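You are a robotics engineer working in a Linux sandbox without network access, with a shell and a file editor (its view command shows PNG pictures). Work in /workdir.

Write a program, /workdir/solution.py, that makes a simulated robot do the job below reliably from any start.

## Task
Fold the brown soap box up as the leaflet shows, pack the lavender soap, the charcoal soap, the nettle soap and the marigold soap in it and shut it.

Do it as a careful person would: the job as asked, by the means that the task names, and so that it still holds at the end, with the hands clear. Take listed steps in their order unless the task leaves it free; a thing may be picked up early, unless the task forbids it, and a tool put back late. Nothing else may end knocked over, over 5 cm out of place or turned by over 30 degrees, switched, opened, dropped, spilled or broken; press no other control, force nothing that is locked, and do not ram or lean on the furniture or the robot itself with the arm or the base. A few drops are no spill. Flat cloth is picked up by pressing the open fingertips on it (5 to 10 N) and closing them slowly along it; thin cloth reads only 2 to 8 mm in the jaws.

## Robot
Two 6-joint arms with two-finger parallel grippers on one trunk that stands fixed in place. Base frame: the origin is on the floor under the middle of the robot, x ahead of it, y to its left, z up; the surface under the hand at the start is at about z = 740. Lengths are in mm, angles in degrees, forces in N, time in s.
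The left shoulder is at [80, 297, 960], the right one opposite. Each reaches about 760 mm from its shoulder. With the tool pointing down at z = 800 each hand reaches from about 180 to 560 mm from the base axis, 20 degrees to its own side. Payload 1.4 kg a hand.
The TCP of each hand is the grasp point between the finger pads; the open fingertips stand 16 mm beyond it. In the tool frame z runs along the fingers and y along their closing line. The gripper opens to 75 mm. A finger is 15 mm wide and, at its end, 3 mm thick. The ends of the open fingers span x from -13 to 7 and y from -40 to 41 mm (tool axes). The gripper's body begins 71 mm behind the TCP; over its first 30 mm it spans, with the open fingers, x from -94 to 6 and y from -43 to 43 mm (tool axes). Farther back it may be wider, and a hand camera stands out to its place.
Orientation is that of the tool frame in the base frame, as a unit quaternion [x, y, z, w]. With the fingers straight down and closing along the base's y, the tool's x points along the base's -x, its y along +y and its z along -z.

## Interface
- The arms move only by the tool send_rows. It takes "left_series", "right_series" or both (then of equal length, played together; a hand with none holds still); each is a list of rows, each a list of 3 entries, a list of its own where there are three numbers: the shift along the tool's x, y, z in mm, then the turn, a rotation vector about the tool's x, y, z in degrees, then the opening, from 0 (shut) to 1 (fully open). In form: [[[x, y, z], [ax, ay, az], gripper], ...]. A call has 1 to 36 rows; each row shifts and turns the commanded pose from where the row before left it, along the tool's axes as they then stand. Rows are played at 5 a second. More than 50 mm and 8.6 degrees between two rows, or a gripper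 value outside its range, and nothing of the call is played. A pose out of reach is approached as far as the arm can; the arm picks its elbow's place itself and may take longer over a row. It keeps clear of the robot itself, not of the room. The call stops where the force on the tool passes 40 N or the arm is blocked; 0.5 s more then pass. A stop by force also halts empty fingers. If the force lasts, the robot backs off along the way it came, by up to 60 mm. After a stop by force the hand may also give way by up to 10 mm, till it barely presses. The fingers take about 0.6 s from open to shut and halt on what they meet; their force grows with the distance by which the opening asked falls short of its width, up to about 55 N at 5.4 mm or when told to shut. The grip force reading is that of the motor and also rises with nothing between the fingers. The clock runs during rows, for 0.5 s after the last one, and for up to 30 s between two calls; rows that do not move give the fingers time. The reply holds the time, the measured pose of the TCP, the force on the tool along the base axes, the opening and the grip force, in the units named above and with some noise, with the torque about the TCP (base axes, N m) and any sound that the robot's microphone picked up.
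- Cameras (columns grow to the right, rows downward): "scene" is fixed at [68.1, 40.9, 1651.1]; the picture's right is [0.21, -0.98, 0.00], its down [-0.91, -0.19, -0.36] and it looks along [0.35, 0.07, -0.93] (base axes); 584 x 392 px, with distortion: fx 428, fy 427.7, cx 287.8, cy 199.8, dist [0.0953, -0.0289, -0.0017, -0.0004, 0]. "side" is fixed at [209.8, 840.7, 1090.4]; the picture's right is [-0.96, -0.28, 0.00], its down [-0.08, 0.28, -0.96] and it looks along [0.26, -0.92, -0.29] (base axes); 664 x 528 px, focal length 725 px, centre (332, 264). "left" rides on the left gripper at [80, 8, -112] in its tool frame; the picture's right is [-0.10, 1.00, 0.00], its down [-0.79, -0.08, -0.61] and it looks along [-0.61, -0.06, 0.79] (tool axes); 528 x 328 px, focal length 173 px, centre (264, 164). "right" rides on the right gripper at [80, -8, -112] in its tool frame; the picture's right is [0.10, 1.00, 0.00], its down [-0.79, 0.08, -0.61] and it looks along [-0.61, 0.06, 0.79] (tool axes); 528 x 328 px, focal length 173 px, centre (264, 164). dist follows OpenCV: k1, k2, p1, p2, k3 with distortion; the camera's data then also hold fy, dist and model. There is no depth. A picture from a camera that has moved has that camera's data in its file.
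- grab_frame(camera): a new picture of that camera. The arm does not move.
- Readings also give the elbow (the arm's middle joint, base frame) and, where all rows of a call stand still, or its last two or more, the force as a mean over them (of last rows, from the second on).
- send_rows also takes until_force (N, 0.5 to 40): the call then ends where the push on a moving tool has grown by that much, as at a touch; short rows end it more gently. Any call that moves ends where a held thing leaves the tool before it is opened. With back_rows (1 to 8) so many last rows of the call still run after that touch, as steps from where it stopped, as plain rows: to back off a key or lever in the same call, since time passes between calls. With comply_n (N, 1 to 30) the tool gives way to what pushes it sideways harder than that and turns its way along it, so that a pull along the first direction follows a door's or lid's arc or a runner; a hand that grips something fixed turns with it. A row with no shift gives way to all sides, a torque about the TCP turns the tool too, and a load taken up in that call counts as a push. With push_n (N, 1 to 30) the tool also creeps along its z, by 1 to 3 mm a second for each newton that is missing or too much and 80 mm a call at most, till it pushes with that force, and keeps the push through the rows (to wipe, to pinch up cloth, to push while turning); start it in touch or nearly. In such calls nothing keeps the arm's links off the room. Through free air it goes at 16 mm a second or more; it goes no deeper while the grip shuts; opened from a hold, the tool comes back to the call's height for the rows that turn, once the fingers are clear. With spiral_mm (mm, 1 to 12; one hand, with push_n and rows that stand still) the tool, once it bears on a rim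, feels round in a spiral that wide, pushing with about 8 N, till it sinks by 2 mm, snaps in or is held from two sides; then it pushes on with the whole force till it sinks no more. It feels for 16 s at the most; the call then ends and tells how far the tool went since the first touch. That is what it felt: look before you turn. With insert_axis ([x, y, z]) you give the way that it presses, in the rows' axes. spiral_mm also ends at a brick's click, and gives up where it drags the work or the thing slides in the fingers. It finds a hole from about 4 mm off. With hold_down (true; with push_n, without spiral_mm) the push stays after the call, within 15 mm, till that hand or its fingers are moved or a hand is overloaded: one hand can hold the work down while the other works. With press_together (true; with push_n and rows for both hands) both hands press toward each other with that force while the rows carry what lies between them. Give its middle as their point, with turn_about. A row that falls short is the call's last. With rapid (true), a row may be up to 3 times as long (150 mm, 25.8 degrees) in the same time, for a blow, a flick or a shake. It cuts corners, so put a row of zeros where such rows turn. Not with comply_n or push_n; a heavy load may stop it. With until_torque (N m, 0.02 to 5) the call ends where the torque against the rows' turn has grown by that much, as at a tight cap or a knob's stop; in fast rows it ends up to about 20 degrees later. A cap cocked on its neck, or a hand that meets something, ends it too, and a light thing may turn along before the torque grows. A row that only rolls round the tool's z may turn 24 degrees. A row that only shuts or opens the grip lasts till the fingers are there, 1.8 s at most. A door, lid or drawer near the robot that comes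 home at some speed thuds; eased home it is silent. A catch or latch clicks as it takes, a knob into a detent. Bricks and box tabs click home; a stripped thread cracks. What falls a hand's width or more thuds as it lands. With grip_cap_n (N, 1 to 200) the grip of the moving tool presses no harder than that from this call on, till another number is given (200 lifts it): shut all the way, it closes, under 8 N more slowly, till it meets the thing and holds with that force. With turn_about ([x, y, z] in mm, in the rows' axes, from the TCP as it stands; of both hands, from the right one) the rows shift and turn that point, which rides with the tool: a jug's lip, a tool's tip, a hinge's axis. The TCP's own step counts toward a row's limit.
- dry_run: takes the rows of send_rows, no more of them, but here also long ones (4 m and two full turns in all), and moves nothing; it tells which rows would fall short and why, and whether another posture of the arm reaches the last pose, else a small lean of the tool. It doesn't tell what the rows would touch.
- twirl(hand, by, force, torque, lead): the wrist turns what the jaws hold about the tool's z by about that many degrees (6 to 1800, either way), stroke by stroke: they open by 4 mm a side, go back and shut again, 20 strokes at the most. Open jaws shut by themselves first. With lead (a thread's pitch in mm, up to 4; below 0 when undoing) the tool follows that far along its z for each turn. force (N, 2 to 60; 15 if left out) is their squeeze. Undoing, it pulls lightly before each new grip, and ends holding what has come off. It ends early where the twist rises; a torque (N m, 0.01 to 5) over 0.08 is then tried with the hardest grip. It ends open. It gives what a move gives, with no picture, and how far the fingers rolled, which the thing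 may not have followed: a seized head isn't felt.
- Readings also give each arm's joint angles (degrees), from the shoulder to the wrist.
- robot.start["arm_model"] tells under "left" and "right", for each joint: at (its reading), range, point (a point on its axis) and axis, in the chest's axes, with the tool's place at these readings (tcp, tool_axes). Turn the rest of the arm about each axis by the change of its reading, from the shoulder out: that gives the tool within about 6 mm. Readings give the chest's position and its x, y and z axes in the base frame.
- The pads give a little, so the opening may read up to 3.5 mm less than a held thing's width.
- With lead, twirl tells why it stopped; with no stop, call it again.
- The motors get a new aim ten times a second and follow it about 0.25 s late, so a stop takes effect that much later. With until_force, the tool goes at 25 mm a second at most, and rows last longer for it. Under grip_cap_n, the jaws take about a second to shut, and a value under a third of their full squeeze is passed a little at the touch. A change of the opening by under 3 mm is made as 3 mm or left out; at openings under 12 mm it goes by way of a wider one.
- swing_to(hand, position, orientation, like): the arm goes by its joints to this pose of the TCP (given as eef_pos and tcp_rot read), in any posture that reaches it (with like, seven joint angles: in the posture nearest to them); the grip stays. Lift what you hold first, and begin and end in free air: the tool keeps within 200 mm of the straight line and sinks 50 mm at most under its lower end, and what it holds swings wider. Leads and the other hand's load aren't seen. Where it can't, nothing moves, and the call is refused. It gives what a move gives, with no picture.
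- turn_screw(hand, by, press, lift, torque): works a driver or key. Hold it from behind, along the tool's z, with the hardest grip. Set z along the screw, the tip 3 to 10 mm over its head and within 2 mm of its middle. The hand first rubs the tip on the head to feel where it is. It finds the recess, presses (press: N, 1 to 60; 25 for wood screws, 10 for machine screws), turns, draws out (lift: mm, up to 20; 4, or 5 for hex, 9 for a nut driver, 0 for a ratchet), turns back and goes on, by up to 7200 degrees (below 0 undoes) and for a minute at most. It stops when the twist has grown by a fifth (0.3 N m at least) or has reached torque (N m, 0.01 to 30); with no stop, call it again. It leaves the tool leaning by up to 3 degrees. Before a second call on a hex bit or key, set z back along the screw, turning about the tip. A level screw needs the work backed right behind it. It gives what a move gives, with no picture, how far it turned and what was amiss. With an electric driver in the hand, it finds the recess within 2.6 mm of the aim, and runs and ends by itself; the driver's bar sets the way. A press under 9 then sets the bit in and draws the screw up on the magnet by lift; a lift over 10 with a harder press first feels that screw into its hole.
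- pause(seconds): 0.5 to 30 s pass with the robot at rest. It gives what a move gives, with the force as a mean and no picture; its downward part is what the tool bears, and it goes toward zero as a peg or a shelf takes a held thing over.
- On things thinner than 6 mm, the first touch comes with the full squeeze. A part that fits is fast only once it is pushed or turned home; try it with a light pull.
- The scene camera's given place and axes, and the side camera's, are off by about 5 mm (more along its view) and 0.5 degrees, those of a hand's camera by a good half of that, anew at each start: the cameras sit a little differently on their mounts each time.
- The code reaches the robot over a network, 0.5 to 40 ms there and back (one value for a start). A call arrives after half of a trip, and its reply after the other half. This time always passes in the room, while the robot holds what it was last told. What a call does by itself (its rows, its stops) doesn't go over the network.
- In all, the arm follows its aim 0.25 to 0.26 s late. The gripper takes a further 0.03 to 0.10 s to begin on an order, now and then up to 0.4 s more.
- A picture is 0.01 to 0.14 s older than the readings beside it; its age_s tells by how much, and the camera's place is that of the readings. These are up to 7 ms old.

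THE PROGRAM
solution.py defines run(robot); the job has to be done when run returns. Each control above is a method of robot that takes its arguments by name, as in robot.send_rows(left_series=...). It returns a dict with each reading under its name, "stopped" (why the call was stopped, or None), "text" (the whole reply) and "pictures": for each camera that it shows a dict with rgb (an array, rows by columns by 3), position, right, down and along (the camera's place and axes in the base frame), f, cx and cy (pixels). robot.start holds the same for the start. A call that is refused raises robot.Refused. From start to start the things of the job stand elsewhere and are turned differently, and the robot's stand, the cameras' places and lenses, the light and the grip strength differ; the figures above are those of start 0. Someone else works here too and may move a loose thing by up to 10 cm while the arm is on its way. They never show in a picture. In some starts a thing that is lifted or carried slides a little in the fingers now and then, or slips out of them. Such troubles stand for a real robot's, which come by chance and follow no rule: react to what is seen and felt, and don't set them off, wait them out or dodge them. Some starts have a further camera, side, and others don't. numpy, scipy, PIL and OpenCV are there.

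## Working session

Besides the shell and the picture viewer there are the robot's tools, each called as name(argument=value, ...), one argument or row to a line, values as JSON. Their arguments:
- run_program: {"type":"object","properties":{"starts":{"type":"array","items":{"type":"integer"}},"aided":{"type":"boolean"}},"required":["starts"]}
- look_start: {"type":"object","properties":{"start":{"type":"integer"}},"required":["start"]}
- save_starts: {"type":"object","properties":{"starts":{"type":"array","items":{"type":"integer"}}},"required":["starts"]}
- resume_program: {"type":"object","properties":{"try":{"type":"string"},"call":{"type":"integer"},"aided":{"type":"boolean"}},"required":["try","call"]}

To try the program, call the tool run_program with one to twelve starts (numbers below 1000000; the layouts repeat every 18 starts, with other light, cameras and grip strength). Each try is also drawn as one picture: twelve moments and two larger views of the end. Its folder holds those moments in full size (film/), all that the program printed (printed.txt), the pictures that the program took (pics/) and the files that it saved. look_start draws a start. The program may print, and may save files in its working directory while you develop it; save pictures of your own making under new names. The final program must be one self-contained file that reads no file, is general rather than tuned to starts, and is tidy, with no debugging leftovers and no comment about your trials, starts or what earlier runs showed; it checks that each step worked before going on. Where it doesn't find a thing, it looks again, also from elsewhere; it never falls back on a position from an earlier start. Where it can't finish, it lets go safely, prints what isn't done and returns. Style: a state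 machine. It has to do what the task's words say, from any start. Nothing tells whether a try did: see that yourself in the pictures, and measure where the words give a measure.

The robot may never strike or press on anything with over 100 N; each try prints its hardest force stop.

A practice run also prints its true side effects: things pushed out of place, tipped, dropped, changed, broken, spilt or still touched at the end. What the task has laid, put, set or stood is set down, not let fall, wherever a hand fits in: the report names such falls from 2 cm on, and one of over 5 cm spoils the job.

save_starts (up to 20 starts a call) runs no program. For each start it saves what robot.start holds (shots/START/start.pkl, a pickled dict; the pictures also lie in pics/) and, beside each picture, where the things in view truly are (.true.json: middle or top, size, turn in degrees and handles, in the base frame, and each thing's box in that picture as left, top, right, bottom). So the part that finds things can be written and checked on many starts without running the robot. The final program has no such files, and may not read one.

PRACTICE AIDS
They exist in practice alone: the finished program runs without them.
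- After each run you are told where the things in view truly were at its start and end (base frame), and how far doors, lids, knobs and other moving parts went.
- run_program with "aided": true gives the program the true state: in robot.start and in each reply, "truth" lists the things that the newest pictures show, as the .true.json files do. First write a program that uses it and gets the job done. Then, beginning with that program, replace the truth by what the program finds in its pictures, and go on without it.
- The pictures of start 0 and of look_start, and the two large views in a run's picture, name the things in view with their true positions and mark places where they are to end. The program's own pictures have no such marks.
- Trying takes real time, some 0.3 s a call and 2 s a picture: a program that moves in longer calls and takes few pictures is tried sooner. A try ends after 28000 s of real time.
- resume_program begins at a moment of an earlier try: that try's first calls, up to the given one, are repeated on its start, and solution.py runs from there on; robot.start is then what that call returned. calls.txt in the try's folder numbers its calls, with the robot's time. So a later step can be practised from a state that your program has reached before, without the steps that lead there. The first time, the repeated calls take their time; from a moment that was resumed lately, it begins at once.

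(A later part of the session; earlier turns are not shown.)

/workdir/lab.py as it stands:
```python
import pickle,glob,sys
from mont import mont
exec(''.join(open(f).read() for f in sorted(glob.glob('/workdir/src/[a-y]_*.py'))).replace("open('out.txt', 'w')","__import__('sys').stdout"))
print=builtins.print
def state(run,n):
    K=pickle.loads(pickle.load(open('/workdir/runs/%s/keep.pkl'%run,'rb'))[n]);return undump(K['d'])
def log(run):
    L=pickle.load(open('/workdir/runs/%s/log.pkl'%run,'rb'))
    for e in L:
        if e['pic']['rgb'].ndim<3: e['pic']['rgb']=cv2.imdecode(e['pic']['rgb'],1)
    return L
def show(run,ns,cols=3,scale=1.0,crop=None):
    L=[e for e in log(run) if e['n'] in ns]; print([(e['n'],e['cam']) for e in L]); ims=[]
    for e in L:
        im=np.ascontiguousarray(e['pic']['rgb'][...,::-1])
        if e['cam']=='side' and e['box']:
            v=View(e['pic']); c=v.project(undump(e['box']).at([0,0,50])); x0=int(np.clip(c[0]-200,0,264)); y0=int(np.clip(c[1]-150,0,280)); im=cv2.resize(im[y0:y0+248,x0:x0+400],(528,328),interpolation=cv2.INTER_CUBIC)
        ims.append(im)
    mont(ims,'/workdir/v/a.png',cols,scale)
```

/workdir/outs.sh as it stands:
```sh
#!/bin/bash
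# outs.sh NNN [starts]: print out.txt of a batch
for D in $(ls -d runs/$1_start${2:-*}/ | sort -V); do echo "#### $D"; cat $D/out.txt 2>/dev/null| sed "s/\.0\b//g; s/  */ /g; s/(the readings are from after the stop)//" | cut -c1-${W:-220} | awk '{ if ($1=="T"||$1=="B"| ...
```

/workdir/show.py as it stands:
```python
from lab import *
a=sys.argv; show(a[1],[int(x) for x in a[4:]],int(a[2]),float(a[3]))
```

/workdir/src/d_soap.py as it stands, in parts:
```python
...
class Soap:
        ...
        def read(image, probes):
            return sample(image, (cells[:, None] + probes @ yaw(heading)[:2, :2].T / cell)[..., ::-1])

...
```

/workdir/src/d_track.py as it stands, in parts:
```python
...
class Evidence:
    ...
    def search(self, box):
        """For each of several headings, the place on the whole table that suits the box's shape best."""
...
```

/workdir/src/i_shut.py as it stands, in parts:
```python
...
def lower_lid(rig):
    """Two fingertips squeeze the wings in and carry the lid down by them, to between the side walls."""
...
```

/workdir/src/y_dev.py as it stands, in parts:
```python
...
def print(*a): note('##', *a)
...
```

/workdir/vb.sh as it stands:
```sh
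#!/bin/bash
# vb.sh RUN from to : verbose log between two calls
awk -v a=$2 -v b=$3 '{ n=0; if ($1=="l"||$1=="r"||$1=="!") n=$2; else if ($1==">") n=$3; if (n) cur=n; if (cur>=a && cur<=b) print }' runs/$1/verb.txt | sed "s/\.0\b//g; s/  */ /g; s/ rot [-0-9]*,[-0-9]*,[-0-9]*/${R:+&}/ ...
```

```bash
cd /workdir; for s in 23 24 26 29; do W=130 ./outs.sh 081 $s | grep -v "fold_ear\|carry_soap\|shift_box\|^off\|^$"; done
```

```text
#### runs/081_start23/
survey 434,-65,11 edge 260 room [220. 722.] stations [360. 438. 350.]
 > raise_side 48 left T 434,-65,11 LS=4 
 > raise_side 73 left T 433,-65,11 LS=86 LFE=-35 LBE=-35 
 > raise_side 109 right T 434,-66,11 
 > raise_side 138 right T 434,-67,11 RS=82 RFE=-10 RBE=-10 
 > tip_tray 234 T 362,-13,1 B=8 
 > raise_back 254 T 362,-12,1 B=34 RW=8 
 > pry_front 312 T 437,-6,0 T=42 
 > roll_front 328 T 436,-7,0 T=79 
 > roll_front 353 T 440,-8,2 F=-8 tilt 2 ERR FL-14
 > roll_front 378 T 439,-9,2 T=90 LBE=84 RS=71 tilt 1 ERR FL-14
 > roll_front 403 T 437,-10,2 tilt 1 ERR FL-14
 > roll_front 428
 ! 446 ['stopped in row 1 (right hand): the held thing left the tool; '] T 432,-10,3 I=12 RS=74 tilt 1 ERR FL-14
 > roll_front 454
 ! 465 ['stopped in row 3 (right hand): the held thing left the tool; ']
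 l 469 15,37,3 -3,0,-14 tip 9,42,3 rot 0,1,0 F 3,0,14 w0 
 r 469 -71,-40,23 0,0,-2 tip -85,-45,26 rot 0,3,0 F 2,3,5 w14.8 
## TROUBLE 472 folding_front no card between the fingers T 392,15,1 FL=-18 RS=67 tilt 1 
GAVE UP folding_front
#### runs/081_start24/
survey 381,-79,6 edge 215 room [175. 667.] stations [360 395 350]
 l 50 223,210,11 tip 227,210,27 rot 0,-1,0 F -4,3,9 w63 
 r 50 -119,-240,175 tip -118,-238,174 rot 0,4,-1 F 1,0,0 w75 
## TROUBLE 53 clearing a finger landed on the charcoal soap T 381,-79,6 
 > raise_side 98 left T 381,-79,6 LS=87 LFE=-38 LBE=-38 
 > raise_side 135 right T 380,-79,6 RS=81 RFE=-9 RBE=-9 
 > tip_tray 234 T 361,-1,0 B=8 
 > raise_back 254 T 361,-2,0 B=34 RW=9 
 > pry_front 311 T 390,4,0 F=6 T=41 RBE=83 ERR RBE+15
 > roll_front 327
 ! 330 ["left hand out of reach, : row 12 (row 12: the arm would meet the robot's body; short by 4 mm and 1 degrees)"]
 l 330 -153,40,66 tip -151,46,68 rot 0,1,1 F -1,3,1 w0 
 r 330 15,-37,3 -3,0,-14 tip 12,-39,2 rot -1,1,0 F 5,1,13 w0 
## TROUBLE 333 folding_front a pose is out of reach T 363,-15,2 ERR RBE+15
 > roll_front 360 T 391,1,0 T=86 RBE=83 ERR RBE+17
 > roll_front 386
 ! 397 ['stopped in row 3 (left hand): the held thing left the tool; '] T 389,-0,-1 F=2 ERR 4,1,-1 FL-14 RBE+19
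 > roll_front 412 T 388,1,-2 ERR 4,1,0 FL-14 RBE+19
 > roll_front 437
 ! 448 ['stopped in row 3 (left hand): the held thing left the tool; '] T 386,1,-2 ERR 5,1,0 FL-14 RBE+19
GAVE UP folding_front
#### runs/081_start26/
survey 431,-35,-0 edge 215 room [175. 711.] stations [360 395 350]
 > raise_side 69 left T 431,-35,-0 LS=87 LFE=-37 LBE=-37 
 > raise_side 108 right T 431,-35,-0 
 > raise_side 137 right T 431,-34,-0 RS=85 RFE=-26 RBE=-26 
 > tip_tray 237 T 364,-17,-0 B=9 
 > raise_back 257 T 364,-16,-0 B=34 RW=9 
 > pry_front 320 T 390,-16,4 F=16 T=31 
 > roll_front 336
 l 350 15,37,3 -3,0,-14 tip 15,41,2 rot 1,0,0 F 2,0,14 w0 
 r 350 -71,-40,23 0,0,-2 tip -71,-41,17 rot 0,1,0 F 1,1,-2 w0 
## TROUBLE 353 folding_front no card between the fingers T 364,2,5 F=11 T=37 FL=0 LBE=89 ERR FL-14
 > roll_front 382
 ! 385 ["right hand out of reach, : row 12 (row 12: the arm would meet the robot's body; short by 9 mm and 2 degrees)"]
 l 385 15,37,3 -3,0,-14 tip 13,40,2 rot 1,1,0 F 4,0,14 w0 
 r 385 -153,-40,68 tip -148,-46,71 rot 0,0,-2 F -2,-7,0 w0 
## TROUBLE 388 folding_front a pose is out of reach T 367,1,-0 T=65 ERR T-33 LBE+15
 > roll_front 416
 ! 419 ["right hand out of reach, : row 12 (row 12: the arm would meet the robot's body; short by 7 mm and 2 degrees)"]
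 l 419 15,37,3 -3,0,-14 tip 12,39,2 rot 1,1,0 F 2,0,16 w0 
 r 419 -153,-40,66 tip -148,-44,71 rot 1,0,-2 F 0,1,2 w0 
## TROUBLE 422 folding_front a pose is out of reach T 364,5,-0 T=66 ERR T-30 LBE+18
GAVE UP folding_front
#### runs/081_start29/
survey 377,-75,13 edge 160 room [148. 665.] stations [360 395 350]
 > turn_blank 82 T 382,-61,5 
 > raise_side 97 left T 381,-61,5 LS=85 LFE=-31 LBE=-31 
 > raise_side 134 right T 381,-59,6 RS=82 RFE=-13 RBE=-13 
 > tip_tray 231 T 361,-49,0 B=8 
 > raise_back 252 T 361,-49,0 B=34 RW=8 
 > pry_front 310 T 392,-43,1 T=30 
 > roll_front 326
 ! 330 ['stopped in row 5 (right hand): the force on the tool passed its limit at 40 N ; ']
 l 330 15,37,3 -3,0,-14 tip 16,32,9 rot -2,0,0 F 2,-2,0 w0 
 r 330 -134,-40,26 1,0,0 tip -150,-40,10 rot 1,0,-1 F 0,2,2 w0 
## TROUBLE 333 folding_front stopped in row 5 (right hand): the force on the tool passed T 391,-44,1 T=17 
 > pry_front 347 T 389,-44,1 F=33 T=25 
 > roll_front 363
 l 382 15,37,3 -3,0,-14 tip 9,38,0 rot 0,1,0 F 3,0,13 w0 
 r 382 -79,-40,27 1,0,-25 tip -92,-42,32 rot -2,1,0 F -13,1,31 w33.5 
## TROUBLE 385 folding_front the inner wall does not go down
 ! 386 ['stopped in row 2 (right hand): the force on the tool passed its limit at 40 N ; '] T 392,-42,0 F=52 T=48 I=22 LBE=88 ERR T+118
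 > roll_front 399
 l 418 15,37,3 -3,0,-14 tip 9,38,0 rot 1,1,0 F 4,-1,13 w0 
 r 418 -84,-40,40 1,0,-25 tip -73,-40,43 rot 0,-3,0 F 0,0,23 w39.6 
## TROUBLE 421 folding_front the inner wall does not go down T 363,-22,-1 F=42 ERR LBE+13
 > roll_front 450
 l 469 15,37,3 -3,0,-14 tip 10,40,0 rot 1,1,0 F 3,0,13 w0 
 r 469 -81,-40,29 1,0,-25 tip -108,-47,34 rot -3,4,0 F -10,2,32 w35.8 
## TROUBLE 472 folding_front the inner wall does not go down
```

```bash
cd /workdir; for s in 25 31 33; do W=130 ./outs.sh 081 $s | grep -v "fold_ear\|shift_box\|^off\|^$" | sed 's/ERR FL[-+0-9]*//'; done
```

```text
#### runs/081_start25/
survey 480,57,-84 edge 135 room [148. 618.] stations [335. 395. 350.]
 > carry_soap 69 lavender left (309,246,23) ->(330,280) (0, 0, 0)
 > carry_soap 115 marigold right (366,-281,-80) ->(355,-300) (0, 0, 0) T 480,57,-84 
 > turn_blank 169 T 422,50,-64 
 > turn_blank 187 T 361,37,-39 
 > turn_blank 206
 ! 216 ["left hand out of reach, : row 1 (row 1: the arm would meet the robot's body; short by 8 mm and 0 degrees)"]
 l 216 -142,22,3 -1,-4,-7 tip -137,34,5 rot 1,0,0 F 4,9,14 w0 
 r 216 117,-102,3 3,3,-7 tip 114,-104,4 rot 0,0,0 F -3,-12,17 w0 
## TROUBLE 219 turning a pose is out of reach T 336,22,-20 
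 > turn_blank 233 T 334,9,-4 
 > raise_side 251 left T 334,9,-4 LS=86 LFE=-38 LBE=-38 
 > raise_side 288 right T 334,9,-4 RS=86 RFE=-36 RBE=-36 
 > tip_tray 373 T 333,9,-4 B=10 
 > raise_back 393 T 333,9,-4 B=35 LW=7 
 > pry_front 451 T 388,-1,-1 F=18 T=34 
 > roll_front 467
 ! 490 ['heard: click, click'] T 388,-2,-0 F=89 T=78 I=101 LS=90 LFE=90 RS=90 RFE=90 ERR LW-13
 > seat_front 498 T 388,-2,-0 T=88 I=91 
 > carry_soap 558 lavender left (335,280,-1) ->(387,44) (0, 180, 0) T 351,2,-0 LBE=90 
 > carry_soap 610 marigold right (358,-298,-0) ->(386,-42) (0, 0, 0) T 351,2,-0 FL=-1 
 > carry_soap 660 charcoal left (456,292,-14) ->(327,44) (0, 180, 0) T 351,2,-0 
 > carry_soap 712 nettle right (209,-299,32) ->(255,-240) (-15, -15, 0)
 ! 713 ["right hand out of reach, : row 3 (row 3: the arm would meet the robot's body; short by 9 mm and 1 degrees)"]
 l 713 -62,329,175 tip -58,327,179 rot 1,0,0 F 2,0,0 w74.9 
 r 713 -141,-300,86 tip -133,-299,94 rot 1,-1,-2 F 2,-1,2 w74.9 
## TROUBLE 716 packing a pose is out of reach T 351,2,-0 
 > carry_soap 754 nettle right (209,-299,32) ->(255,-235) (-15, -15, 0)
 ! 755 ["right hand out of reach, : row 3 (row 3: the arm would meet the robot's body; short by 8 mm and 1 degrees)"]
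 l 755 -62,329,175 tip -61,331,177 rot 0,0,0 F 1,-1,0 w74.9 
 r 755 -141,-300,86 tip -134,-300,92 rot 0,-1,-2 F 1,0,3 w74.9 
## TROUBLE 758 packing a pose is out of reach T 351,2,-0 
 > carry_soap 796 nettle right (209,-299,32) ->(255,-235) (-15, -15, 0)
 ! 797 ["right hand out of reach, : row 3 (row 3: the arm would meet the robot's body; short by 5 mm and 1 degrees)"]
 l 797 -60,330,175 tip -59,331,173 rot 0,0,0 F 3,0,0 w74.9 
 r 797 -142,-300,86 tip -136,-299,88 rot 0,-1,-1 F 3,-2,1 w74.9 
## TROUBLE 800 packing a pose is out of reach
#### runs/081_start31/
survey 420,39,-10 edge 260 room [220. 708.] stations [360. 438. 350.]
 > carry_soap 43 charcoal left (474,240,44) ->(470,245) (0, 0, 0) T 420,39,-10 
 > raise_side 54 left T 420,40,-10 
 > raise_side 82 left
 ! 91 ['stopped in row 10 (left hand): the force on the tool passed its limit at 40 N ; ']
 l 91 -8,122,1 0,-3,-1 tip -6,136,4 rot 0,0,0 F -1,-1,0 w29.9 
 r 91 -8,-10,3 0,0,-25 tip -8,-6,10 rot 2,1,0 F 3,2,-1 w0 
## TROUBLE 94 raising_sides stopped in row 10 (left hand): the force on the tool passed 
 ! 100 ['left hand out of reach, : row 2 (row 2: joint 4 at its end (1 is at the shoulder); short by 13 mm and 0 degrees)'] T 420,41,-10 LS=10 
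 > raise_side 108 left T 420,41,-10 LS=81 LFE=-10 LBE=-10 
 > raise_side 143 right T 420,42,-10 RS=88 RFE=-39 RBE=-39 
 > tip_tray 241 T 360,22,1 B=8 
 > raise_back 262 T 361,22,1 B=34 LW=9 
 > pry_front 320 T 435,17,0 F=13 T=31 
 > roll_front 336 T 436,18,-1 F=90 T=72 I=106 LS=90 LFE=90 RFE=90 
 > seat_front 366
 ! 372 ['heard: click, click'] T 436,18,-1 T=88 I=91 
 > carry_soap 398 lavender left (356,257,-73) ->(386,63) (0, 180, 0) T 349,20,0 LBE=87 
 > carry_soap 426 marigold right (490,-215,-65) ->(386,-23) (0, 0, 0) T 349,20,0 
 > carry_soap 452 charcoal left (571,266,42) ->(325,62) (0, 180, 12) T 349,20,0 
## TROUBLE 481 packing the nettle soap cannot be reached T 349,20,0 
## TROUBLE 492 packing the nettle soap cannot be reached T 349,20,0 
## TROUBLE 503 packing the nettle soap cannot be reached
#### runs/081_start33/
survey 414,-52,-2 edge 210 room [170. 696.] stations [360 395 350]
 > raise_side 54 left T 413,-52,-2 LS=88 LFE=-38 LBE=-38 
 > raise_side 91 right T 413,-52,-2 RS=5 
 > raise_side 115 right T 413,-52,-2 RS=86 RFE=-34 RBE=-34 
 > tip_tray 213 T 360,0,0 B=9 
 > raise_back 235 T 360,0,0 B=33 LW=9 
 > pry_front 293 T 387,-4,-3 F=24 T=27 LBE=91 
 > roll_front 309
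 l 328 15,37,3 -3,0,-14 tip 9,39,3 rot 1,1,0 F 3,-1,14 w0 
 r 328 -78,-40,27 1,0,-25 tip -95,-43,32 rot -2,1,1 F -9,1,29 w33.4 
## TROUBLE 331 folding_front the inner wall does not go down T 363,12,-4 F=52 T=51 I=23 
 > roll_front 363
 l 382 15,37,3 -3,0,-14 tip 10,38,2 rot 0,1,0 F 2,0,14 w0 
 r 382 -80,-40,28 1,0,-25 tip -115,-51,33 rot -3,7,0 F -7,4,33 w33.6 
## TROUBLE 385 folding_front the inner wall does not go down
 ! 386 ['stopped in row 1 (right hand): the force on the tool passed its limit at 47 N ; '] T 412,-3,3 
 > roll_front 413
 ! 430 ['heard: click, click'] T 395,-2,0 F=89 T=79 I=99 LS=90 LFE=90 RFE=90 ERR T-22
 > roll_front 438
 l 452 15,37,3 -3,0,-14 tip 0,39,3 rot 0,3,-1 F 1,0,15 w0 
 r 452 -71,-40,23 0,0,-2 tip -76,-44,17 rot 0,1,0 F 1,1,-1 w0 
## TROUBLE 455 folding_front no card between the fingers T 362,16,-8 T=92 I=87 ERR T-23
GAVE UP folding_front
```

```bash
cd /workdir; export OMP_NUM_THREADS=1 OPENBLAS_NUM_THREADS=1; R=1 ./vb.sh 081_start33 309 331 | cut -c1-100; R=1 ./vb.sh 081_start26 336 353 | cut -c1-100;  R=1 ./vb.sh 081_start31 336 358 | cut -c1-100; python3 show.py 081_start33 3 0.9 329 330 331
```

```text
 > roll_front 309
 l 310 15,37,75 tip 13,38,79 rot 0,0,0 F -9,3,1 w0 
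 l 311 15,37,3 -3,0,-14 tip 9,39,3 rot 1,1,0 F 3,0,12 w0 
 r 312 -148,-40,84 tip -150,-39,85 rot 0,0,0 F 2,4,0 w0 
 r 313 -122,-40,46 1,0,0 tip -123,-41,44 rot 0,0,0 F 0,3,-4 w0 
 r 314 -100,-40,58 2,0,0 tip -100,-41,57 rot 0,0,0 F -3,0,-2 w0 
 r 315 -76,-40,62 2,0,-1 tip -80,-42,62 rot 0,1,0 F -3,-1,0 w46.2 
 r 316 -58,-40,58 2,0,-2 tip -62,-42,59 rot 0,0,0 F -6,-2,3 w46.2 
 r 317 -49,-40,52 2,0,-4 tip -57,-42,52 rot -1,2,0 F -7,-2,9 w46 
 r 318 -45,-40,45 2,0,-6 tip -56,-43,50 rot -1,2,0 F -12,-2,16 w45.8 
 r 319 -84,-40,37 1,0,-9 tip -98,-41,41 rot -1,2,0 F -7,1,13 w39.5 
 r 320 -84,-40,37 1,0,-12 tip -98,-41,41 rot -1,2,0 F -5,3,18 w39.5 
 r 321 -84,-40,36 1,0,-15 tip -99,-40,39 rot -1,2,0 F -5,-1,17 w39.7 
 r 322 -84,-40,35 1,0,-18 tip -99,-40,39 rot 0,2,0 F -5,3,20 w39.7 
 r 323 -84,-40,34 1,0,-21 tip -100,-41,37 rot -1,2,0 F -6,1,25 w39.7 
 r 324 -84,-40,33 1,0,-24 tip -101,-42,34 rot -1,2,0 F -6,1,27 w39.7 
 r 325 -82,-40,29 1,0,-24 tip -98,-42,32 rot -1,2,1 F -8,1,28 w36.7 
 r 326 -80,-40,28 1,0,-25 tip -98,-43,32 rot -2,2,1 F -8,1,29 w36.7 
 r 327 -79,-40,27 1,0,-25 tip -96,-43,32 rot -2,1,1 F -9,1,30 w33.6 
 r 328 -78,-40,27 1,0,-25 tip -95,-43,32 rot -2,1,1 F -9,1,29 w33.4 
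 l 328 15,37,3 -3,0,-14 tip 9,39,3 rot 1,1,0 F 3,-1,14 w0 
 r 328 -78,-40,27 1,0,-25 tip -95,-43,32 rot -2,1,1 F -9,1,29 w33.4 
## TROUBLE 331 folding_front the inner wall does not go down
 T 363,12,-4 F=52 T=51 I=23 
 > roll_front 336
 l 337 15,37,75 tip 16,41,75 rot 0,0,0 F -5,3,1 w0 
 l 338 15,37,3 -3,0,-14 tip 13,41,2 rot 1,1,0 F -1,2,16 w0 
 r 339 -152,-40,72 tip -147,-37,72 rot 0,0,0 F 2,2,1 w0 
 r 340 -128,-40,39 1,0,0 tip -151,-46,31 rot -1,6,0 F -3,5,0 w0 
 r 341 -100,-40,58 2,0,0 tip -68,-37,73 rot 0,-7,-1 F -3,-1,-2 w0 
 r 342 -76,-40,62 2,0,-1 tip -67,-36,64 rot 1,-2,-1 F 1,-1,0 w45.6 
 r 343 -58,-40,58 2,0,-2 tip -67,-42,52 rot -1,1,0 F -2,-4,2 w45.6 
 r 344 -49,-40,52 2,0,-4 tip -56,-45,46 rot -1,2,0 F -5,-3,2 w45.6 
 r 345 -45,-40,45 2,0,-6 tip -55,-43,38 rot -1,2,0 F -4,-5,2 w45.6 
 r 346 -77,-40,26 1,0,-9 tip -83,-50,11 rot -2,2,0 F -1,-1,0 w31.6 
 r 347 -81,-40,26 0,0,-5 tip -75,-40,16 rot -1,-1,0 F -6,-4,2 w23.6 
 r 348 -74,-40,24 0,0,-2 tip -70,-40,16 rot -1,0,0 F 1,1,0 w0 
 r 349 -71,-40,23 0,0,-2 tip -70,-41,17 rot 0,1,0 F 8,4,-2 w0 
 l 350 15,37,3 -3,0,-14 tip 15,41,2 rot 1,0,0 F 2,0,14 w0 
 r 350 -71,-40,23 0,0,-2 tip -71,-41,17 rot 0,1,0 F 1,1,-2 w0 
## TROUBLE 353 folding_front no card between the fingers
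 T 364,2,5 F=11 T=37 FL=0 LBE=89 ERR FL-14
 > roll_front 336
 r 337 15,-37,75 tip 16,-39,78 rot 0,0,0 F 4,0,1 w0 
 r 338 15,-37,3 -3,0,-14 tip 15,-40,3 rot -1,0,0 F 5,-1,14 w0 
 l 339 -152,40,69 tip -152,37,69 rot 0,0,0 F -1,3,2 w0 
 l 340 -129,40,36 1,0,0 tip -130,38,31 rot 0,0,0 F 4,-6,-2 w0 
 l 341 -100,40,58 2,0,0 tip -105,43,55 rot 0,1,0 F 2,-4,-2 w0 
 l 342 -76,40,62 2,0,-1 tip -79,42,62 rot 0,1,0 F -3,0,1 w45.4 
 l 343 -58,40,58 2,0,-2 tip -56,43,60 rot 1,0,0 F -3,0,3 w45.6 
 l 344 -49,40,52 2,0,-4 tip -52,42,54 rot 1,0,0 F -6,3,4 w45.4 
 l 345 -45,40,45 2,0,-6 tip -51,42,48 rot 1,1,0 F -9,4,12 w45.4 
 l 346 -84,40,34 1,0,-9 tip -91,41,37 rot 1,0,0 F -6,0,12 w40.1 
 l 347 -84,40,33 1,0,-12 tip -92,41,35 rot 1,0,0 F -4,-2,15 w40.1 
 l 348 -84,40,31 1,0,-15 tip -92,41,34 rot 2,1,0 F -5,0,20 w40.3 
 l 349 -83,40,30 1,0,-18 tip -90,41,32 rot 2,0,0 F -5,-2,20 w37.2 
 l 350 -81,40,28 1,0,-21 tip -89,42,30 rot 2,1,0 F -10,-1,24 w37.2 
 l 351 -77,40,27 1,0,-24 tip -85,51,1 rot 3,1,0 F -1,-1,13 w32.5 
 l 352 -81,40,26 0,0,-5 tip -84,53,13 rot 4,-1,0 F -5,3,0 w24.7 
 l 353 -74,40,24 0,0,-2 tip -73,53,20 rot 4,-1,0 F -4,3,2 w13.6 
 l 354 -71,40,23 0,0,-2 tip -71,51,13 rot 3,0,-1 F 1,-1,-1 w8.7 
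 l 356 -71,40,20 0,0,-12 tip -73,50,9 rot 3,0,-1 F 1,-1,8 w9.4 
 l 357 -71,40,20 0,0,-20 tip -73,52,7 rot 3,0,-1 F -4,3,15 w9.4 
 l 358 -71,40,20 0,0,-28 tip -74,51,5 rot 3,0,-1 F -1,1,22 w9.5 
[(329, 'left'), (330, 'right'), (331, 'side')]
```

View /workdir/v/a.png

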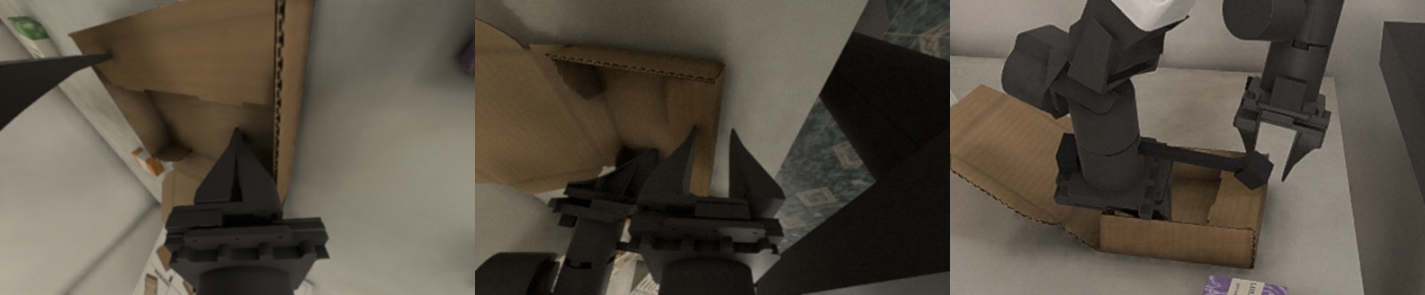

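```bash
cd /workdir; sed -n '/^def knead_front/,/^def roll_front/p' old/g_fold_073.py; for r in 073 074 075 076; do W=110 ./outs.sh $r | grep "####\|pry_front\|knead\|roll_front" | sed 's/ERR.*//; s/FL=[-0-9]*//' | cut -c1-90; done
```

```text
def knead_front(rig):
    """Stands the inner wall up, pinches it down to the strip, and works both creases of the front wall by it."""
    arm = front_hands(rig, 26)
    s, (front, bend) = arm.side, front_folds(rig.box)
    upright = np.clip(front + (1 if bend < 25 else 0.3) * (86 - front - bend), 8, 82)

    def at_edge(share, off=0, force=0):
        """The near pad on the cut edge, so far on the way to upright."""
        wall, inner = front + share * (upright - front), min(86, front + bend + share * (86 - front - bend))
        place = (-END_U - WALL * cos(wall) - 46 * cos(inner) - off, 25 * s,
                 max(5, WALL * sin(wall) + 44 * sin(inner) - 17))
        return rig.on_box(place, -90 * s, 8, 0, OPENING, (0, -s * OPENING / 2, TIP),
                          (force * sin(inner), 0, force * cos(inner)))

    def aim(angle, gap, lean=0, lift=0, press=0, up=4, off=0):
        place = -END_U - WALL * cos(angle) - up * sin(lean) - off, 25 * s, CARD / 2 + WALL * sin(angle) + up
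        force = lift * vec(sin(angle + 20), 0, cos(angle + 20)) - press * vec(sin(angle), 0, 1)
        return rig.on_box(place, -90 * s, 8, -lean * s, gap, force=force)

    rig.swing({arm: [at_edge(0, 12).shifted(60 * UP, OPENING)]})
    rig.move(arm, at_edge(0, 12), step=15)
    rig.settle(arm)
    rig.move(arm, at_edge(0, 0, 1), *[at_edge(share, 0, 3) for share in (0.3, 0.6, 1)], aim(upright, 14), step=12)
    rig.pinch(arm)
    if upright < 65:
        rig.trace({arm: [aim(angle, 0, 15, lift) for angle, lift in ((35, 6), (50, 9), (65, 9), (80, 7))
                         if angle > upright]}, 4)
    rig.move(arm, aim(65, 0, 3, 0, 3), aim(45, 0, 8, 0, 6), aim(25, 0, 13, 0, 8), aim(8, 0, 18, 0, 9), step=12)
    rig.move(arm, aim(22, 0), aim(22, 50, off=6), aim(22, 50, off=6), aim(22, 50, up=70, off=6), step=15)
    rig.box.folds.update({"front": 20, "top": 38, "inner": 4})
    rig.lift(arm, rig.other(arm))


def roll_front(rig):
#### runs/073_start0/
 > pry_front 285 T 392,61,2 F=23 T=33 RBE=85 
 > knead_front 301 T 391,61,1 T=47 
 > roll_front 321
 > roll_front 372 T 393,61,-1 F=25 LS=76 RBE=77 
 > knead_front 398 T 392,61,-1 F=15 I=12 
 > roll_front 419
 > knead_front 446 T 403,59,-6 F=13 LS=84 
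GAVE UP kneading_front
#### runs/073_start3/
 > pry_front 348
 > pry_front 368 T 389,5,0 F=16 T=36 
 > knead_front 384 T 387,5,0 T=50 RBE=83 
 > roll_front 404 T 387,7,-1 T=84 RBE=78 
 > knead_front 430 T 389,8,-4 
 > knead_front 450 T 389,9,-5 
 > knead_front 470 T 389,10,-6 
GAVE UP kneading_front
#### runs/073_start9/
 > pry_front 276 T 389,6,-1 F=22 T=36 
 > knead_front 292 T 387,6,-1 F=14 T=52 
 > roll_front 311
 > knead_front 338 T 396,5,-6 F=12 
 > roll_front 377
#### runs/073_start10/
 > pry_front 300 T 395,-4,0 F=21 T=32 LBE=88 
 > knead_front 316 T 394,-4,0 T=47 
 > roll_front 337
#### runs/073_start14/
 > pry_front 321 T 391,-6,-1 
 > pry_front 337 T 390,-6,-1 
 > pry_front 353 T 390,-6,-0 F=20 T=37 I=4 
 > knead_front 369 T 388,-6,-0 T=47 
 > roll_front 388
#### runs/073_start17/
 > pry_front 319 T 436,-22,0 F=22 T=38 
 > knead_front 335 T 435,-22,0 F=26 T=45 LBE=87 
 > roll_front 355
#### runs/074_start0/
 > roll_front 321
#### runs/075_start0/
 > roll_front 301
#### runs/076_start3/
 > roll_front 430
```

```bash
cd /workdir; c() { sed 's/ -\?40,/ /; s/ F .* w/ w/; s/^ [lr] [0-9]* //' | tr '\n' '|' | sed 's/ |/|/g'; echo; }; ./vb.sh 081_start19 355 372 | c; ./vb.sh 081_start25 470 490 | c; ./vb.sh 081_start29 366 382 | c; ./vb.sh 081_start33 416 430 | c; echo; ./vb.sh 081_start19 304 345 | grep -v "^ [lr] [0-9]* -\?[0-9]*,-\?[0-9]*,1[3-9][0-9]" | c;  ./vb.sh 081_start23 312 322 | c
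```

```text
-148,-40,83 tip -147,-42,84 w0|-122,-40,42 1,0,0 tip -123,-41,40 w0|-100,-40,58 2,0,0 tip -102,-42,56 w0|-76,-40,62 2,0,-1 tip -77,-42,62 w45.9|-58,-40,58 2,0,-2 tip -61,-42,59 w46|-49,-40,52 2,0,-4 tip -54,-42,51 w45.8|-45,-40,45 2,0,-6 tip -53,-43,47 w45.8|-84,-40,33 1,0,-9 tip -93,-42,36 w39.6|-84,-40,32 1,0,-12 tip -94,-42,35 w39.6|-84,-40,31 1,0,-15 tip -94,-42,34 w39.5|-82,-40,29 1,0,-18 tip -88,-46,12 w36.8|-81,-40,26 0,0,-5 tip -84,-49,20 w26.3|-74,-40,24 0,0,-2 tip -77,-50,18 w14.8|-71,-40,23 0,0,-2 tip -73,-49,18 w9|-71,-40,20 0,0,-12 tip -74,-48,17 w9.5|-71,-40,20 0,0,-20 tip -75,-49,15 w9.6| ! 372 ['heard: click, click']|-71,-40,20 0,0,-28 tip -76,-49,7 w9.9|
-150,-40,79 tip -150,-40,82 w0|-125,-40,42 1,0,0 tip -126,-39,42 w0|-100,-40,58 2,0,0 tip -101,-40,57 w0|-76,-40,62 2,0,-1 tip -79,-40,62 w46|-58,-40,58 2,0,-2 tip -58,-40,58 w46|-49,-40,52 2,0,-4 tip -54,-41,52 w46|-45,-40,45 2,0,-6 tip -53,-41,49 w45.6|-84,-40,35 1,0,-9 tip -94,-40,40 w39.5|-84,-40,35 1,0,-12 tip -94,-40,38 w39.5|-84,-40,34 1,0,-15 tip -94,-40,37 w39.5|-84,-40,33 1,0,-18 tip -95,-40,36 w39.5|-84,-40,32 1,0,-21 tip -95,-40,35 w39.5|-84,-40,31 1,0,-24 tip -95,-41,33 w39.5|-82,-40,29 1,0,-25 tip -92,-49,4 w36.9|-81,-40,26 0,0,-5 tip -83,-52,20 w26.2|-74,-40,24 0,0,-2 tip -77,-52,18 w14.4|-71,-40,23 0,0,-2 tip -74,-49,18 w8.7|-71,-40,20 0,0,-12 tip -74,-50,16 w9.1|-71,-40,20 0,0,-20 tip -76,-50,14 w9.5| ! 490 ['heard: click, click']|-71,-40,20 0,0,-28 tip -76,-50,12 w9.5|
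-144,-40,91 tip -145,-38,92 w0|-118,-40,50 1,0,0 tip -117,-42,49 w0|-100,-40,58 2,0,0 tip -97,-40,59 w0|-76,-40,62 2,0,-1 tip -78,-40,62 w45.5|-58,-40,58 2,0,-2 tip -62,-40,59 w45.5|-49,-40,52 2,0,-4 tip -56,-41,51 w45.4|-45,-40,45 2,0,-6 tip -55,-41,49 w45.2|-84,-40,36 1,0,-9 tip -96,-40,40 w39.8|-84,-40,36 1,0,-12 tip -96,-40,40 w39.8|-84,-40,35 1,0,-15 tip -96,-40,39 w40|-84,-40,34 1,0,-18 tip -97,-40,38 w40|-84,-40,33 1,0,-21 tip -97,-41,36 w40|-84,-40,31 1,0,-24 tip -98,-42,34 w40|-82,-40,29 1,0,-25 tip -95,-42,33 w36.7|-81,-40,28 1,0,-25 tip -94,-42,32 w36.7|-80,-40,28 1,0,-25 tip -94,-42,32 w36.7|-79,-40,27 1,0,-25 tip -92,-42,32 w33.5|15,37,3 -3,0,-14 tip 9,38,0 w0|-79,-40,27 1,0,-25 tip -92,-42,32 w33.5|## TROUBLE 385 folding_front the inner wall does not go down|
-103,-40,107 tip -105,-42,107 w0|-90,-40,42 1,0,0 tip -93,-40,48 w0|-87,-40,45 2,0,0 tip -79,-41,51 w0|-83,-40,46 2,0,-1 tip -67,-37,49 w45.8|-71,-40,47 2,0,-2 tip -67,-37,49 w46|-65,-40,46 2,0,-4 tip -67,-39,48 w46|-45,-40,45 2,0,-6 tip -57,-41,33 w46|-77,-40,24 1,0,-9 tip -79,-42,20 w26.2|-81,-40,26 0,0,-5 tip -82,-44,23 w26.6|-74,-40,24 0,0,-2 tip -76,-45,23 w13.9|-71,-40,23 0,0,-2 tip -72,-43,23 w8.7|-71,-40,20 0,0,-12 tip -74,-43,21 w9.5|-71,-40,20 0,0,-20 tip -74,-43,19 w9.7| ! 430 ['heard: click, click']|-71,-40,20 0,0,-28 tip -77,-45,5 w10.1|

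 > pry_front 304|15,37,75 tip 15,37,76 w0|15,37,3 -5,0,-26 tip 6,43,-4 w0|-166,-25,90 tip -166,-26,91 w74.8|-162,-25,0 0,0,-3 tip -165,-26,5 w74.8|-158,-25,0 11,0,-4 tip -159,-27,5 w75|-127,-25,55 9,0,-7 tip -71,-14,50 w74.8|-168,-25,4 tip -167,-25,8 w74.8|-89,-25,60 3,0,1 tip -68,-22,63 w74.8|-149,-25,51 tip -148,-28,50 w74.8| T 393,-3,1| > pry_front 320|15,37,75 tip 14,39,81 w0|15,37,3 -5,0,-26 tip 7,42,-2 w0|-166,-25,90 tip -165,-27,90 w74.8|-162,-25,0 0,0,-3 tip -165,-27,3 w74.8|-158,-25,0 11,0,-4 tip -159,-28,3 w75|-127,-25,55 9,0,-7 tip -83,-18,50 w74.8|-168,-25,4 tip -167,-25,5 w74.8|-89,-25,60 3,0,1 tip -71,-19,63 w74.8|-149,-25,51 tip -148,-28,48 w74.8| T 394,-4,1 I=-16 FL=-16 ERR T+22| > pry_front 336|15,37,75 tip 14,40,75 w0|15,37,3 -5,0,-26 tip 9,44,-2 w0|-166,-25,90 tip -168,-30,92 w74.8|-163,-25,0 0,0,-3 tip -165,-27,3 w74.8|-158,-25,0 11,0,-4 tip -159,-29,3 w75|-127,-25,55 9,0,-7 tip -117,-31,52 w75|-168,-25,4 tip -165,-27,7 w74.8|-89,-25,60 3,0,1 tip -87,-25,62 w75|-149,-25,51 tip -149,-28,47 w74.8|
 > pry_front 312|15,37,75 tip 12,40,75 w0|15,37,3 -5,0,-26 tip 8,42,-5 w0|-165,-25,90 tip -167,-25,91 w74.9|-162,-25,0 0,0,-3 tip -165,-24,3 w74.9|-157,-25,0 11,0,-4 tip -157,-25,3 w74.9|-127,-25,55 9,0,-7 tip -115,-25,51 w74.9|-168,-25,4 tip -167,-24,7 w74.9|-89,-25,60 3,0,1 tip -73,-18,66 w74.9|-149,-25,51 tip -148,-26,48 w74.9|-148,-60,130 tip -150,-59,128 w74.9|15,72,130 tip 13,73,124 w0| T 437,-6,0 T=42|
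```

```bash
cd /workdir; export OMP_NUM_THREADS=1 OPENBLAS_NUM_THREADS=1; ./vb.sh 081_start26 108 160 | cut -c1-80 | head -48; python3 - <<'EOF'
import glob,re
for f in sorted(glob.glob('runs/08[01]_start*/verb.txt')):
    L=open(f).read().split('\n'); row=[]
    for i,l in enumerate(L):
        if re.match(r' +> (raise_side|pry_front)',l):
            blk=[]
            for m in L[i+1:]:
                if re.match(r' +(>|T )',m): end=m; break
                blk.append(m)
            k=[j for j,m in enumerate(blk) if re.search(r' (0,0,-3) tip',m)]
            if not k: continue
            t=[re.search(r'tip (\S+) rot (\S+)',m) for m in blk[k[0]:k[0]+3]]
            side='side' in l
            g=lambda m:('%s,%s'%(abs(int(m[1].split(',')[1 if side else 0])),m[1].split(',')[2])) if m else '-'
            row.append(('S' if side else 'F')+blk[k[0]].split()[0]+' '+' '.join(g(m) for m in t)+' r'+(t[1][2] if t[1] else '')+' => '+' '.join(x for x in end.split()[2:] if x.split('=')[0] in('LS','RS','F','T')))
    print(f[5:16],' | '.join(row))
EOF
```

```text
 > raise_side 108 right
 l 109 -8,10,75 tip -7,11,76 F -9,4,1 w0 
 l 110 -8,10,3 0,-6,-25 tip -13,11,0 F 4,4,23 w0 
 r 111 -8,-141,70 tip -9,-141,70 F -8,-3,0 w46 
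 r 112 -8,-139,0 0,0,-3 tip -9,-140,2 F -5,-2,6 w46 
 r 113 -8,-131,0 0,15,-3 tip -8,-124,3 F 5,-14,5 w47.1 
 r 114 -8,-125,21 0,15,1 tip -7,-123,16 F 8,-11,-5 w47.2 
 r 115 -8,-141,18 tip -9,-139,16 F 8,2,-3 w46 
 l 116 -8,10,3 0,0,-25 tip -12,15,-1 F 2,-1,24 w0 
 r 117 -8,-122,1 0,3,-1 tip -8,-129,4 F 0,-7,6 w30.2 
 r 118 -8,-126,8 0,4,6 tip -8,-107,28 F -5,0,0 w30 
 r 119 -8,-134,12 tip -7,-132,14 F 3,1,0 w30 
 l 120 -8,30,15 tip -10,29,12 F 4,-2,-2 w0 
 l 121 -8,30,3 0,0,-20 tip -11,31,1 F 0,0,21 w0 
 r 122 -8,-112,15 0,3,3 tip -8,-100,23 F -4,0,-1 w30 
 r 123 -8,-93,27 0,4,-1 tip -4,-71,33 F -5,-2,1 w30 
 r 124 -8,-73,19 0,3,-3 tip -8,-61,16 F -8,-3,0 w30 
 r 125 -8,-71,24 0,5,-5 tip -7,-60,22 F 1,0,1 w30 
 r 126 -8,-68,20 0,7,-10 tip -12,-63,10 F 1,1,1 w30 
 r 127 -8,-65,15 0,8,-16 tip -14,-64,4 F -4,-2,6 w30 
 r 128 -8,-63,11 0,6,-23 tip -14,-65,3 F -4,-2,13 w29.9 
 r 129 -8,-63,8 0,5,-27 tip -14,-66,2 F -1,-2,18 w29.8 
 r 130 -8,-109,37 tip -9,-109,34 F 4,1,-1 w30 
 r 131 -8,-144,130 tip -9,-143,126 F 0,0,-1 w30 
 l 131 -8,65,130 tip -9,66,125 F -2,-1,-2 w0 
 T 431,-35,-0 
 > raise_side 137 right
 l 138 -8,10,75 tip -10,12,75 F -8,5,1 w0 
 l 139 -8,10,3 0,-6,-25 tip -11,11,1 F -3,8,25 w0 
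 r 140 -8,-141,70 tip -9,-141,72 F -1,-2,2 w45.9 
 r 141 -8,-139,0 0,0,-3 tip -7,-141,1 F -4,-2,6 w45.9 
 r 142 -8,-131,0 0,15,-3 tip -7,-125,3 F -2,-14,5 w47 
 r 143 -8,-125,21 0,15,1 tip -7,-123,16 F -2,-14,-2 w47 
 r 144 -8,-141,18 tip -10,-142,14 F -7,-1,1 w45.9 
 l 145 -8,10,3 0,0,-25 tip -12,15,-1 F 2,-1,24 w0 
 r 146 -8,-122,1 0,3,-1 tip -7,-127,4 F -5,-5,5 w30 
 r 147 -8,-125,8 0,4,6 tip -6,-125,13 F 8,-6,-7 w30.4 
 r 148 -8,-122,16 0,5,5 tip -6,-123,18 F 8,-8,-7 w30.5 
 r 149 -8,-119,21 0,6,4 tip -6,-120,23 F 3,-8,-4 w30.5 
 r 150 -8,-115,26 0,7,3 tip -6,-116,26 F 5,-8,-4 w30.4 
 r 151 -8,-111,28 0,7,2 tip -6,-110,28 F -1,-8,-2 w30.4 
 r 152 -8,-134,12 tip -6,-134,13 F -3,1,1 w29.9 
 l 153 -8,30,15 tip -11,29,13 F 3,-1,-2 w0 
 l 154 -8,30,3 0,0,-20 tip -12,32,0 F 2,-1,20 w0 
 r 155 -8,-112,15 0,3,3 tip -5,-110,16 F -4,-5,-1 w30.2 
 r 156 -8,-104,23 0,4,1 tip -4,-107,20 F 2,-4,-5 w30.3 
 r 157 -8,-100,25 0,4,1 tip -4,-103,23 F 9,-5,-5 w30.3 
 r 158 -8,-96,27 0,4,0 tip -4,-98,24 F -2,-6,-1 w30.3 
080_start17 
081_start19 Sl 140,1 124,2 121,18 r-2,0,0 => LS=82 | Sr 142,1 124,3 121,18 r2,0,0 => RS=86 | Fr 165,5 159,5 71,50 r-1,0,0 =>  | Fr 165,3 159,3 83,50 r0,0,-1 =>  | Fr 165,3 159,3 117,52 r-1,0,0 => F=21 T=37
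081_start20 Sl 142,0 122,2 48,47 r-2,-1,0 =>  | Sl 142,0 123,2 43,50 r-2,0,0 =>  | Sl 141,0 123,2 80,28 r-2,0,0 => LS=86 | Sr 140,1 126,1 123,19 r1,0,0 => RS=85
081_start23 Sl 142,1 123,3 121,16 r-2,0,0 => LS=4 | Sl 142,1 123,2 118,20 r-2,0,0 => LS=86 | Sr 141,1 123,2 121,14 r2,0,0 =>  | Sr 141,1 123,2 121,16 r2,0,0 => RS=82 | Fr 165,3 157,3 115,51 r0,-1,0 => T=42
081_start24 Sl 141,1 124,2 120,20 r-2,0,0 => LS=87 | Sr 142,1 123,2 121,17 r2,0,0 => RS=81 | Fl 164,1 159,1 119,51 r0,0,0 => F=6 T=41
081_start25 Sl 141,2 125,3 121,22 r-2,0,0 => LS=86 | Sr 141,2 125,3 121,22 r1,-1,0 => RS=86 | Fr 167,4 156,4 124,53 r0,-1,0 => F=18 T=34
081_start26 Sl 140,1 123,3 121,17 r-2,0,0 => LS=87 | Sr 140,2 124,3 123,16 r1,0,0 =>  | Sr 141,1 125,3 123,16 r2,0,0 => RS=85 | Fr 161,4 156,5 85,52 r-1,0,0 => F=16 T=31
081_start29 Sl 142,1 125,3 122,19 r-1,0,0 => LS=85 | Sr 142,1 124,2 121,17 r2,0,0 => RS=82 | Fr 164,3 155,3 82,54 r1,0,0 => T=30 | Fr 165,3 133,4 91,47 r1,-5,0 => F=33 T=25
081_start31 Sl 140,1 123,2 121,17 r-2,0,0 =>  | Sl 142,1 123,1 119,18 r-2,0,0 => LS=10 | Sl 141,1 123,2 88,30 r-2,0,0 => LS=81 | Sr 141,2 125,3 122,18 r2,0,0 => RS=88 | Fl 164,3 155,3 93,48 r1,-1,0 => F=13 T=31
081_start33 Sl 140,1 124,3 121,19 r-2,0,0 => LS=88 | Sr 140,2 124,2 122,17 r2,0,0 => RS=5 | Sr 141,2 123,2 115,26 r2,0,0 => RS=86 | Fr 166,5 155,6 132,52 r0,-1,0 => F=24 T=27
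081_start34 Sl 143,1 125,2 - r-2,-1,0 => LS=10 | Sl 141,1 124,3 89,34 r-2,-1,0 => LS=42
```

```bash
cd /workdir; export OMP_NUM_THREADS=1 OPENBLAS_NUM_THREADS=1
./vb.sh 081_start19 549 662 | awk '/lower_lid 620/{p=1} /fold_wing/{p=1} /lower_lid 600/{p=1} p' | grep -v " 1[37][05] tip\|,175 tip" | sed 's/ F .* w/ w/; s/^ //' | awk '/> fold_wing 574/{skip=1} /> lower_lid 600/{skip=0} /> lower_lid 620/{skip=1} /> tuck/{skip=0} !skip' | tr '\n' '|' | sed 's/ |/|/g; s/|>/\n>/g'; echo; python3 tt.py 081_start19:635:668 2>&1 | tail -4; cat tt.py | head -30
```

```text
> fold_wing 549 left|r 550 -24,-48,90 tip -22,-49,92 w0|l 550 155,170,114 tip 155,172,118 w75|r 551 -24,-48,27 0,0,-20 tip -24,-52,27 w0|l 552 81,96,101 tip 84,98,100 w75|l 553 81,96,101 tip 81,96,101 w75|l 554 105,93,105 tip 104,92,107 w8.2|l 555 105,93,105 tip 105,91,105 w8.2|l 557 85,93,107 3,0,-1 tip 85,92,109 w2.1|l 558 91,93,102 3,0,-2 tip 88,93,107 w2.1|l 559 92,93,100 2,0,-2 tip 90,92,104 w2.1|l 560 119,93,96 tip 115,90,101 w2.1|l 561 114,90,98 tip 115,88,102 w2.1|l 562 114,82,98 tip 111,90,105 w2.9|l 563 114,89,98 tip 114,93,99 w2.1|l 564 124,89,93 tip 123,93,95 w2.1|l 566 86,116,133 tip 88,113,135 w20.2|r 567 -25,-83,130 tip -22,-84,124 w0|T 347,2,4 L=14 FL=46 LW=61
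> lower_lid 600|l 601 150,144,125 tip 150,147,127 w0|r 601 143,-143,127 tip 152,-146,130 w0|l 602 144,107,108 tip 146,107,113 w0|r 602 142,-105,109 tip 148,-106,112 w0|l 603 144,107,108 tip 144,107,106 w0|r 603 142,-105,109 tip 143,-105,106 w0|r 604 142,-105,109 tip 142,-106,105 w0|r 605 142,-105,109 tip 141,-104,107 w0|l 606 133,96,114 0,-2,0 tip 131,95,109 w0|r 606 133,-96,114 0,2,0 tip 135,-94,115 w0|l 607 126,91,118 0,-4,0 tip 125,89,116 w0|r 607 126,-91,118 0,4,0 tip 128,-88,118 w0|l 608 82,88,125 0,-5,0 tip 84,89,127 w0|r 608 82,-88,125 0,5,0 tip 87,-86,126 w0|l 609 40,88,116 0,-5,0 tip 40,88,120 w0|r 609 40,-88,116 0,5,0 tip 41,-86,117 w0|l 610 5,88,93 -1,-5,0 tip 1,86,90 w0|r 610 5,-88,93 -1,5,0 tip 1,-86,92 w0|l 611 -14,88,69 -1,-5,-1 tip -8,87,75 w0|r 611 -14,-88,69 -1,5,-1 tip -10,-86,74 w0|l 612 -17,88,57 0,-5,-1 tip -16,85,59 w0|r 612 -17,-88,57 0,5,-1 tip -15,-86,61 w0|l 613 -17,116,57 tip -18,115,58 w0|r 613 -17,-116,57 tip -11,-116,55 w0|l 614 -15,151,130 tip -18,151,128 w0|r 614 -19,-151,130 tip -16,-150,127 w0|T 345,2,3 B=41 L=22
> tuck_flap 640|r 641 36,-28,110 tip 41,-32,111 w0|r 642 36,-28,69 tip 43,-29,71 w0|l 643 -92,20,126 tip -95,21,131 w0|l 644 -92,20,73 tip -92,20,78 w0|l 645 -92,20,73 tip -92,21,73 w0|r 645 36,-28,69 tip 36,-30,65 w0|r 646 36,-28,69 tip 35,-28,67 w0|r 647 36,-28,69 tip 36,-27,69 w0|l 648 -77,20,73 1,0,0 tip -73,20,76 w0|l 649 -76,20,71 2,0,0 tip -73,20,75 w0|r 650 36,-28,60 -2,0,-7 tip 33,-28,64 w0|l 651 -66,20,68 3,0,0 tip -71,21,65 w0|l 652 -56,20,65 3,0,0 tip -62,24,59 w0|l 653 -54,20,59 3,0,0 tip -57,24,56 w0|r 654 35,-28,54 -3,0,-9 tip 32,-27,60 w0|l 654 -55,20,45 3,0,-2 tip -58,24,44 w0|r 655 34,-28,52 -3,0,-10 tip 32,-27,59 w0|l 655 -55,20,38 3,0,-2 tip -56,24,41 w0|r 656 34,-28,50 -3,0,-11 tip 31,-27,58 w0|l 656 -55,20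,35 3,0,-2 tip -54,24,40 w0|r 657 33,-28,49 -3,0,-13 tip 30,-28,57 w0|l 657 -55,20,35 3,0,-2 tip -54,24,40 w0|r 658 33,-28,48 -3,0,-10 tip 32,-27,58 w0|l 659 -88,20,72 tip -89,22,73 w0|r 660 33,-28,44 -3,0,-8 tip 22,-27,46 w0|l 661 -86,55,130 tip -87,54,132 w0|r 661 31,-63,130 tip 31,-63,125 w0|T 337,3,3 L=84|
from lab import *
import time
from multiprocessing import Pool
def cases(run):
    L=log(run); K=pickle.load(open('/workdir/runs/%s/keep.pkl'%run,'rb')); d=undump(pickle.loads(K[max(K)])['d']); off=d.get('off'); out=[]
    for i in range(len(L)-2):
        a,b,c=L[i:i+3]
        if (a['cam'],b['cam'],c['cam'])==('left','right','scene') and c['n']==b['n']+2 and a['box']:
            arms=undump(a['arms']); views=[View(e['pic'],arm.camera(e['pic'])) for e,arm in zip((a,b),arms)]+[View(c['pic'],c['scene'])]
            fresh={k for k in PANELS if c['when'].get(TNAME.get(k,k),-9)>=a['n']}
            out.append(dict(run=run,n=a['n'],tag=a['tag'],views=views,prior=undump(a['box']),unsure=a['unsure'],truth=tbox(c['T'],off,c['when']) if 'box' in c['T'] else None,fresh=fresh))
    return out
def one(c):
    box=copy.deepcopy(c['prior']); t0=time.time(); track(box,c['views'],c['unsure']); s=100*Evidence(c['views'][-1]).share(box); t=c['truth']
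    return '%s %d %s %.0fs s%.0f '%(c['run'].replace('start',''),c['n'],c['tag'][:9],time.time()-t0,s)+('%.1f,%.1f,%.1f '%tuple(box.pose-t.pose)+' '.join('%s%s:%.0f%+.0f'%(short(k),'' if k in c['fresh'] else '?',v,box.folds[k]-v) for k,v in t.folds.items() if abs(box.folds[k]-v)>TH) if t else tell(box,c['prior']))
def job(a):
    cv2.setNumThreads(1); return one(C[a])
TH=4
if __name__=='__main__':
    C=[]
    for a in sys.argv[1:]:
        r,*ns=a.split(':'); C+=[c for c in cases(r) if not ns or str(c['n']) in ns]
    with Pool(2) as p:
        for l in p.imap(job,range(len(C))): print(l)
```

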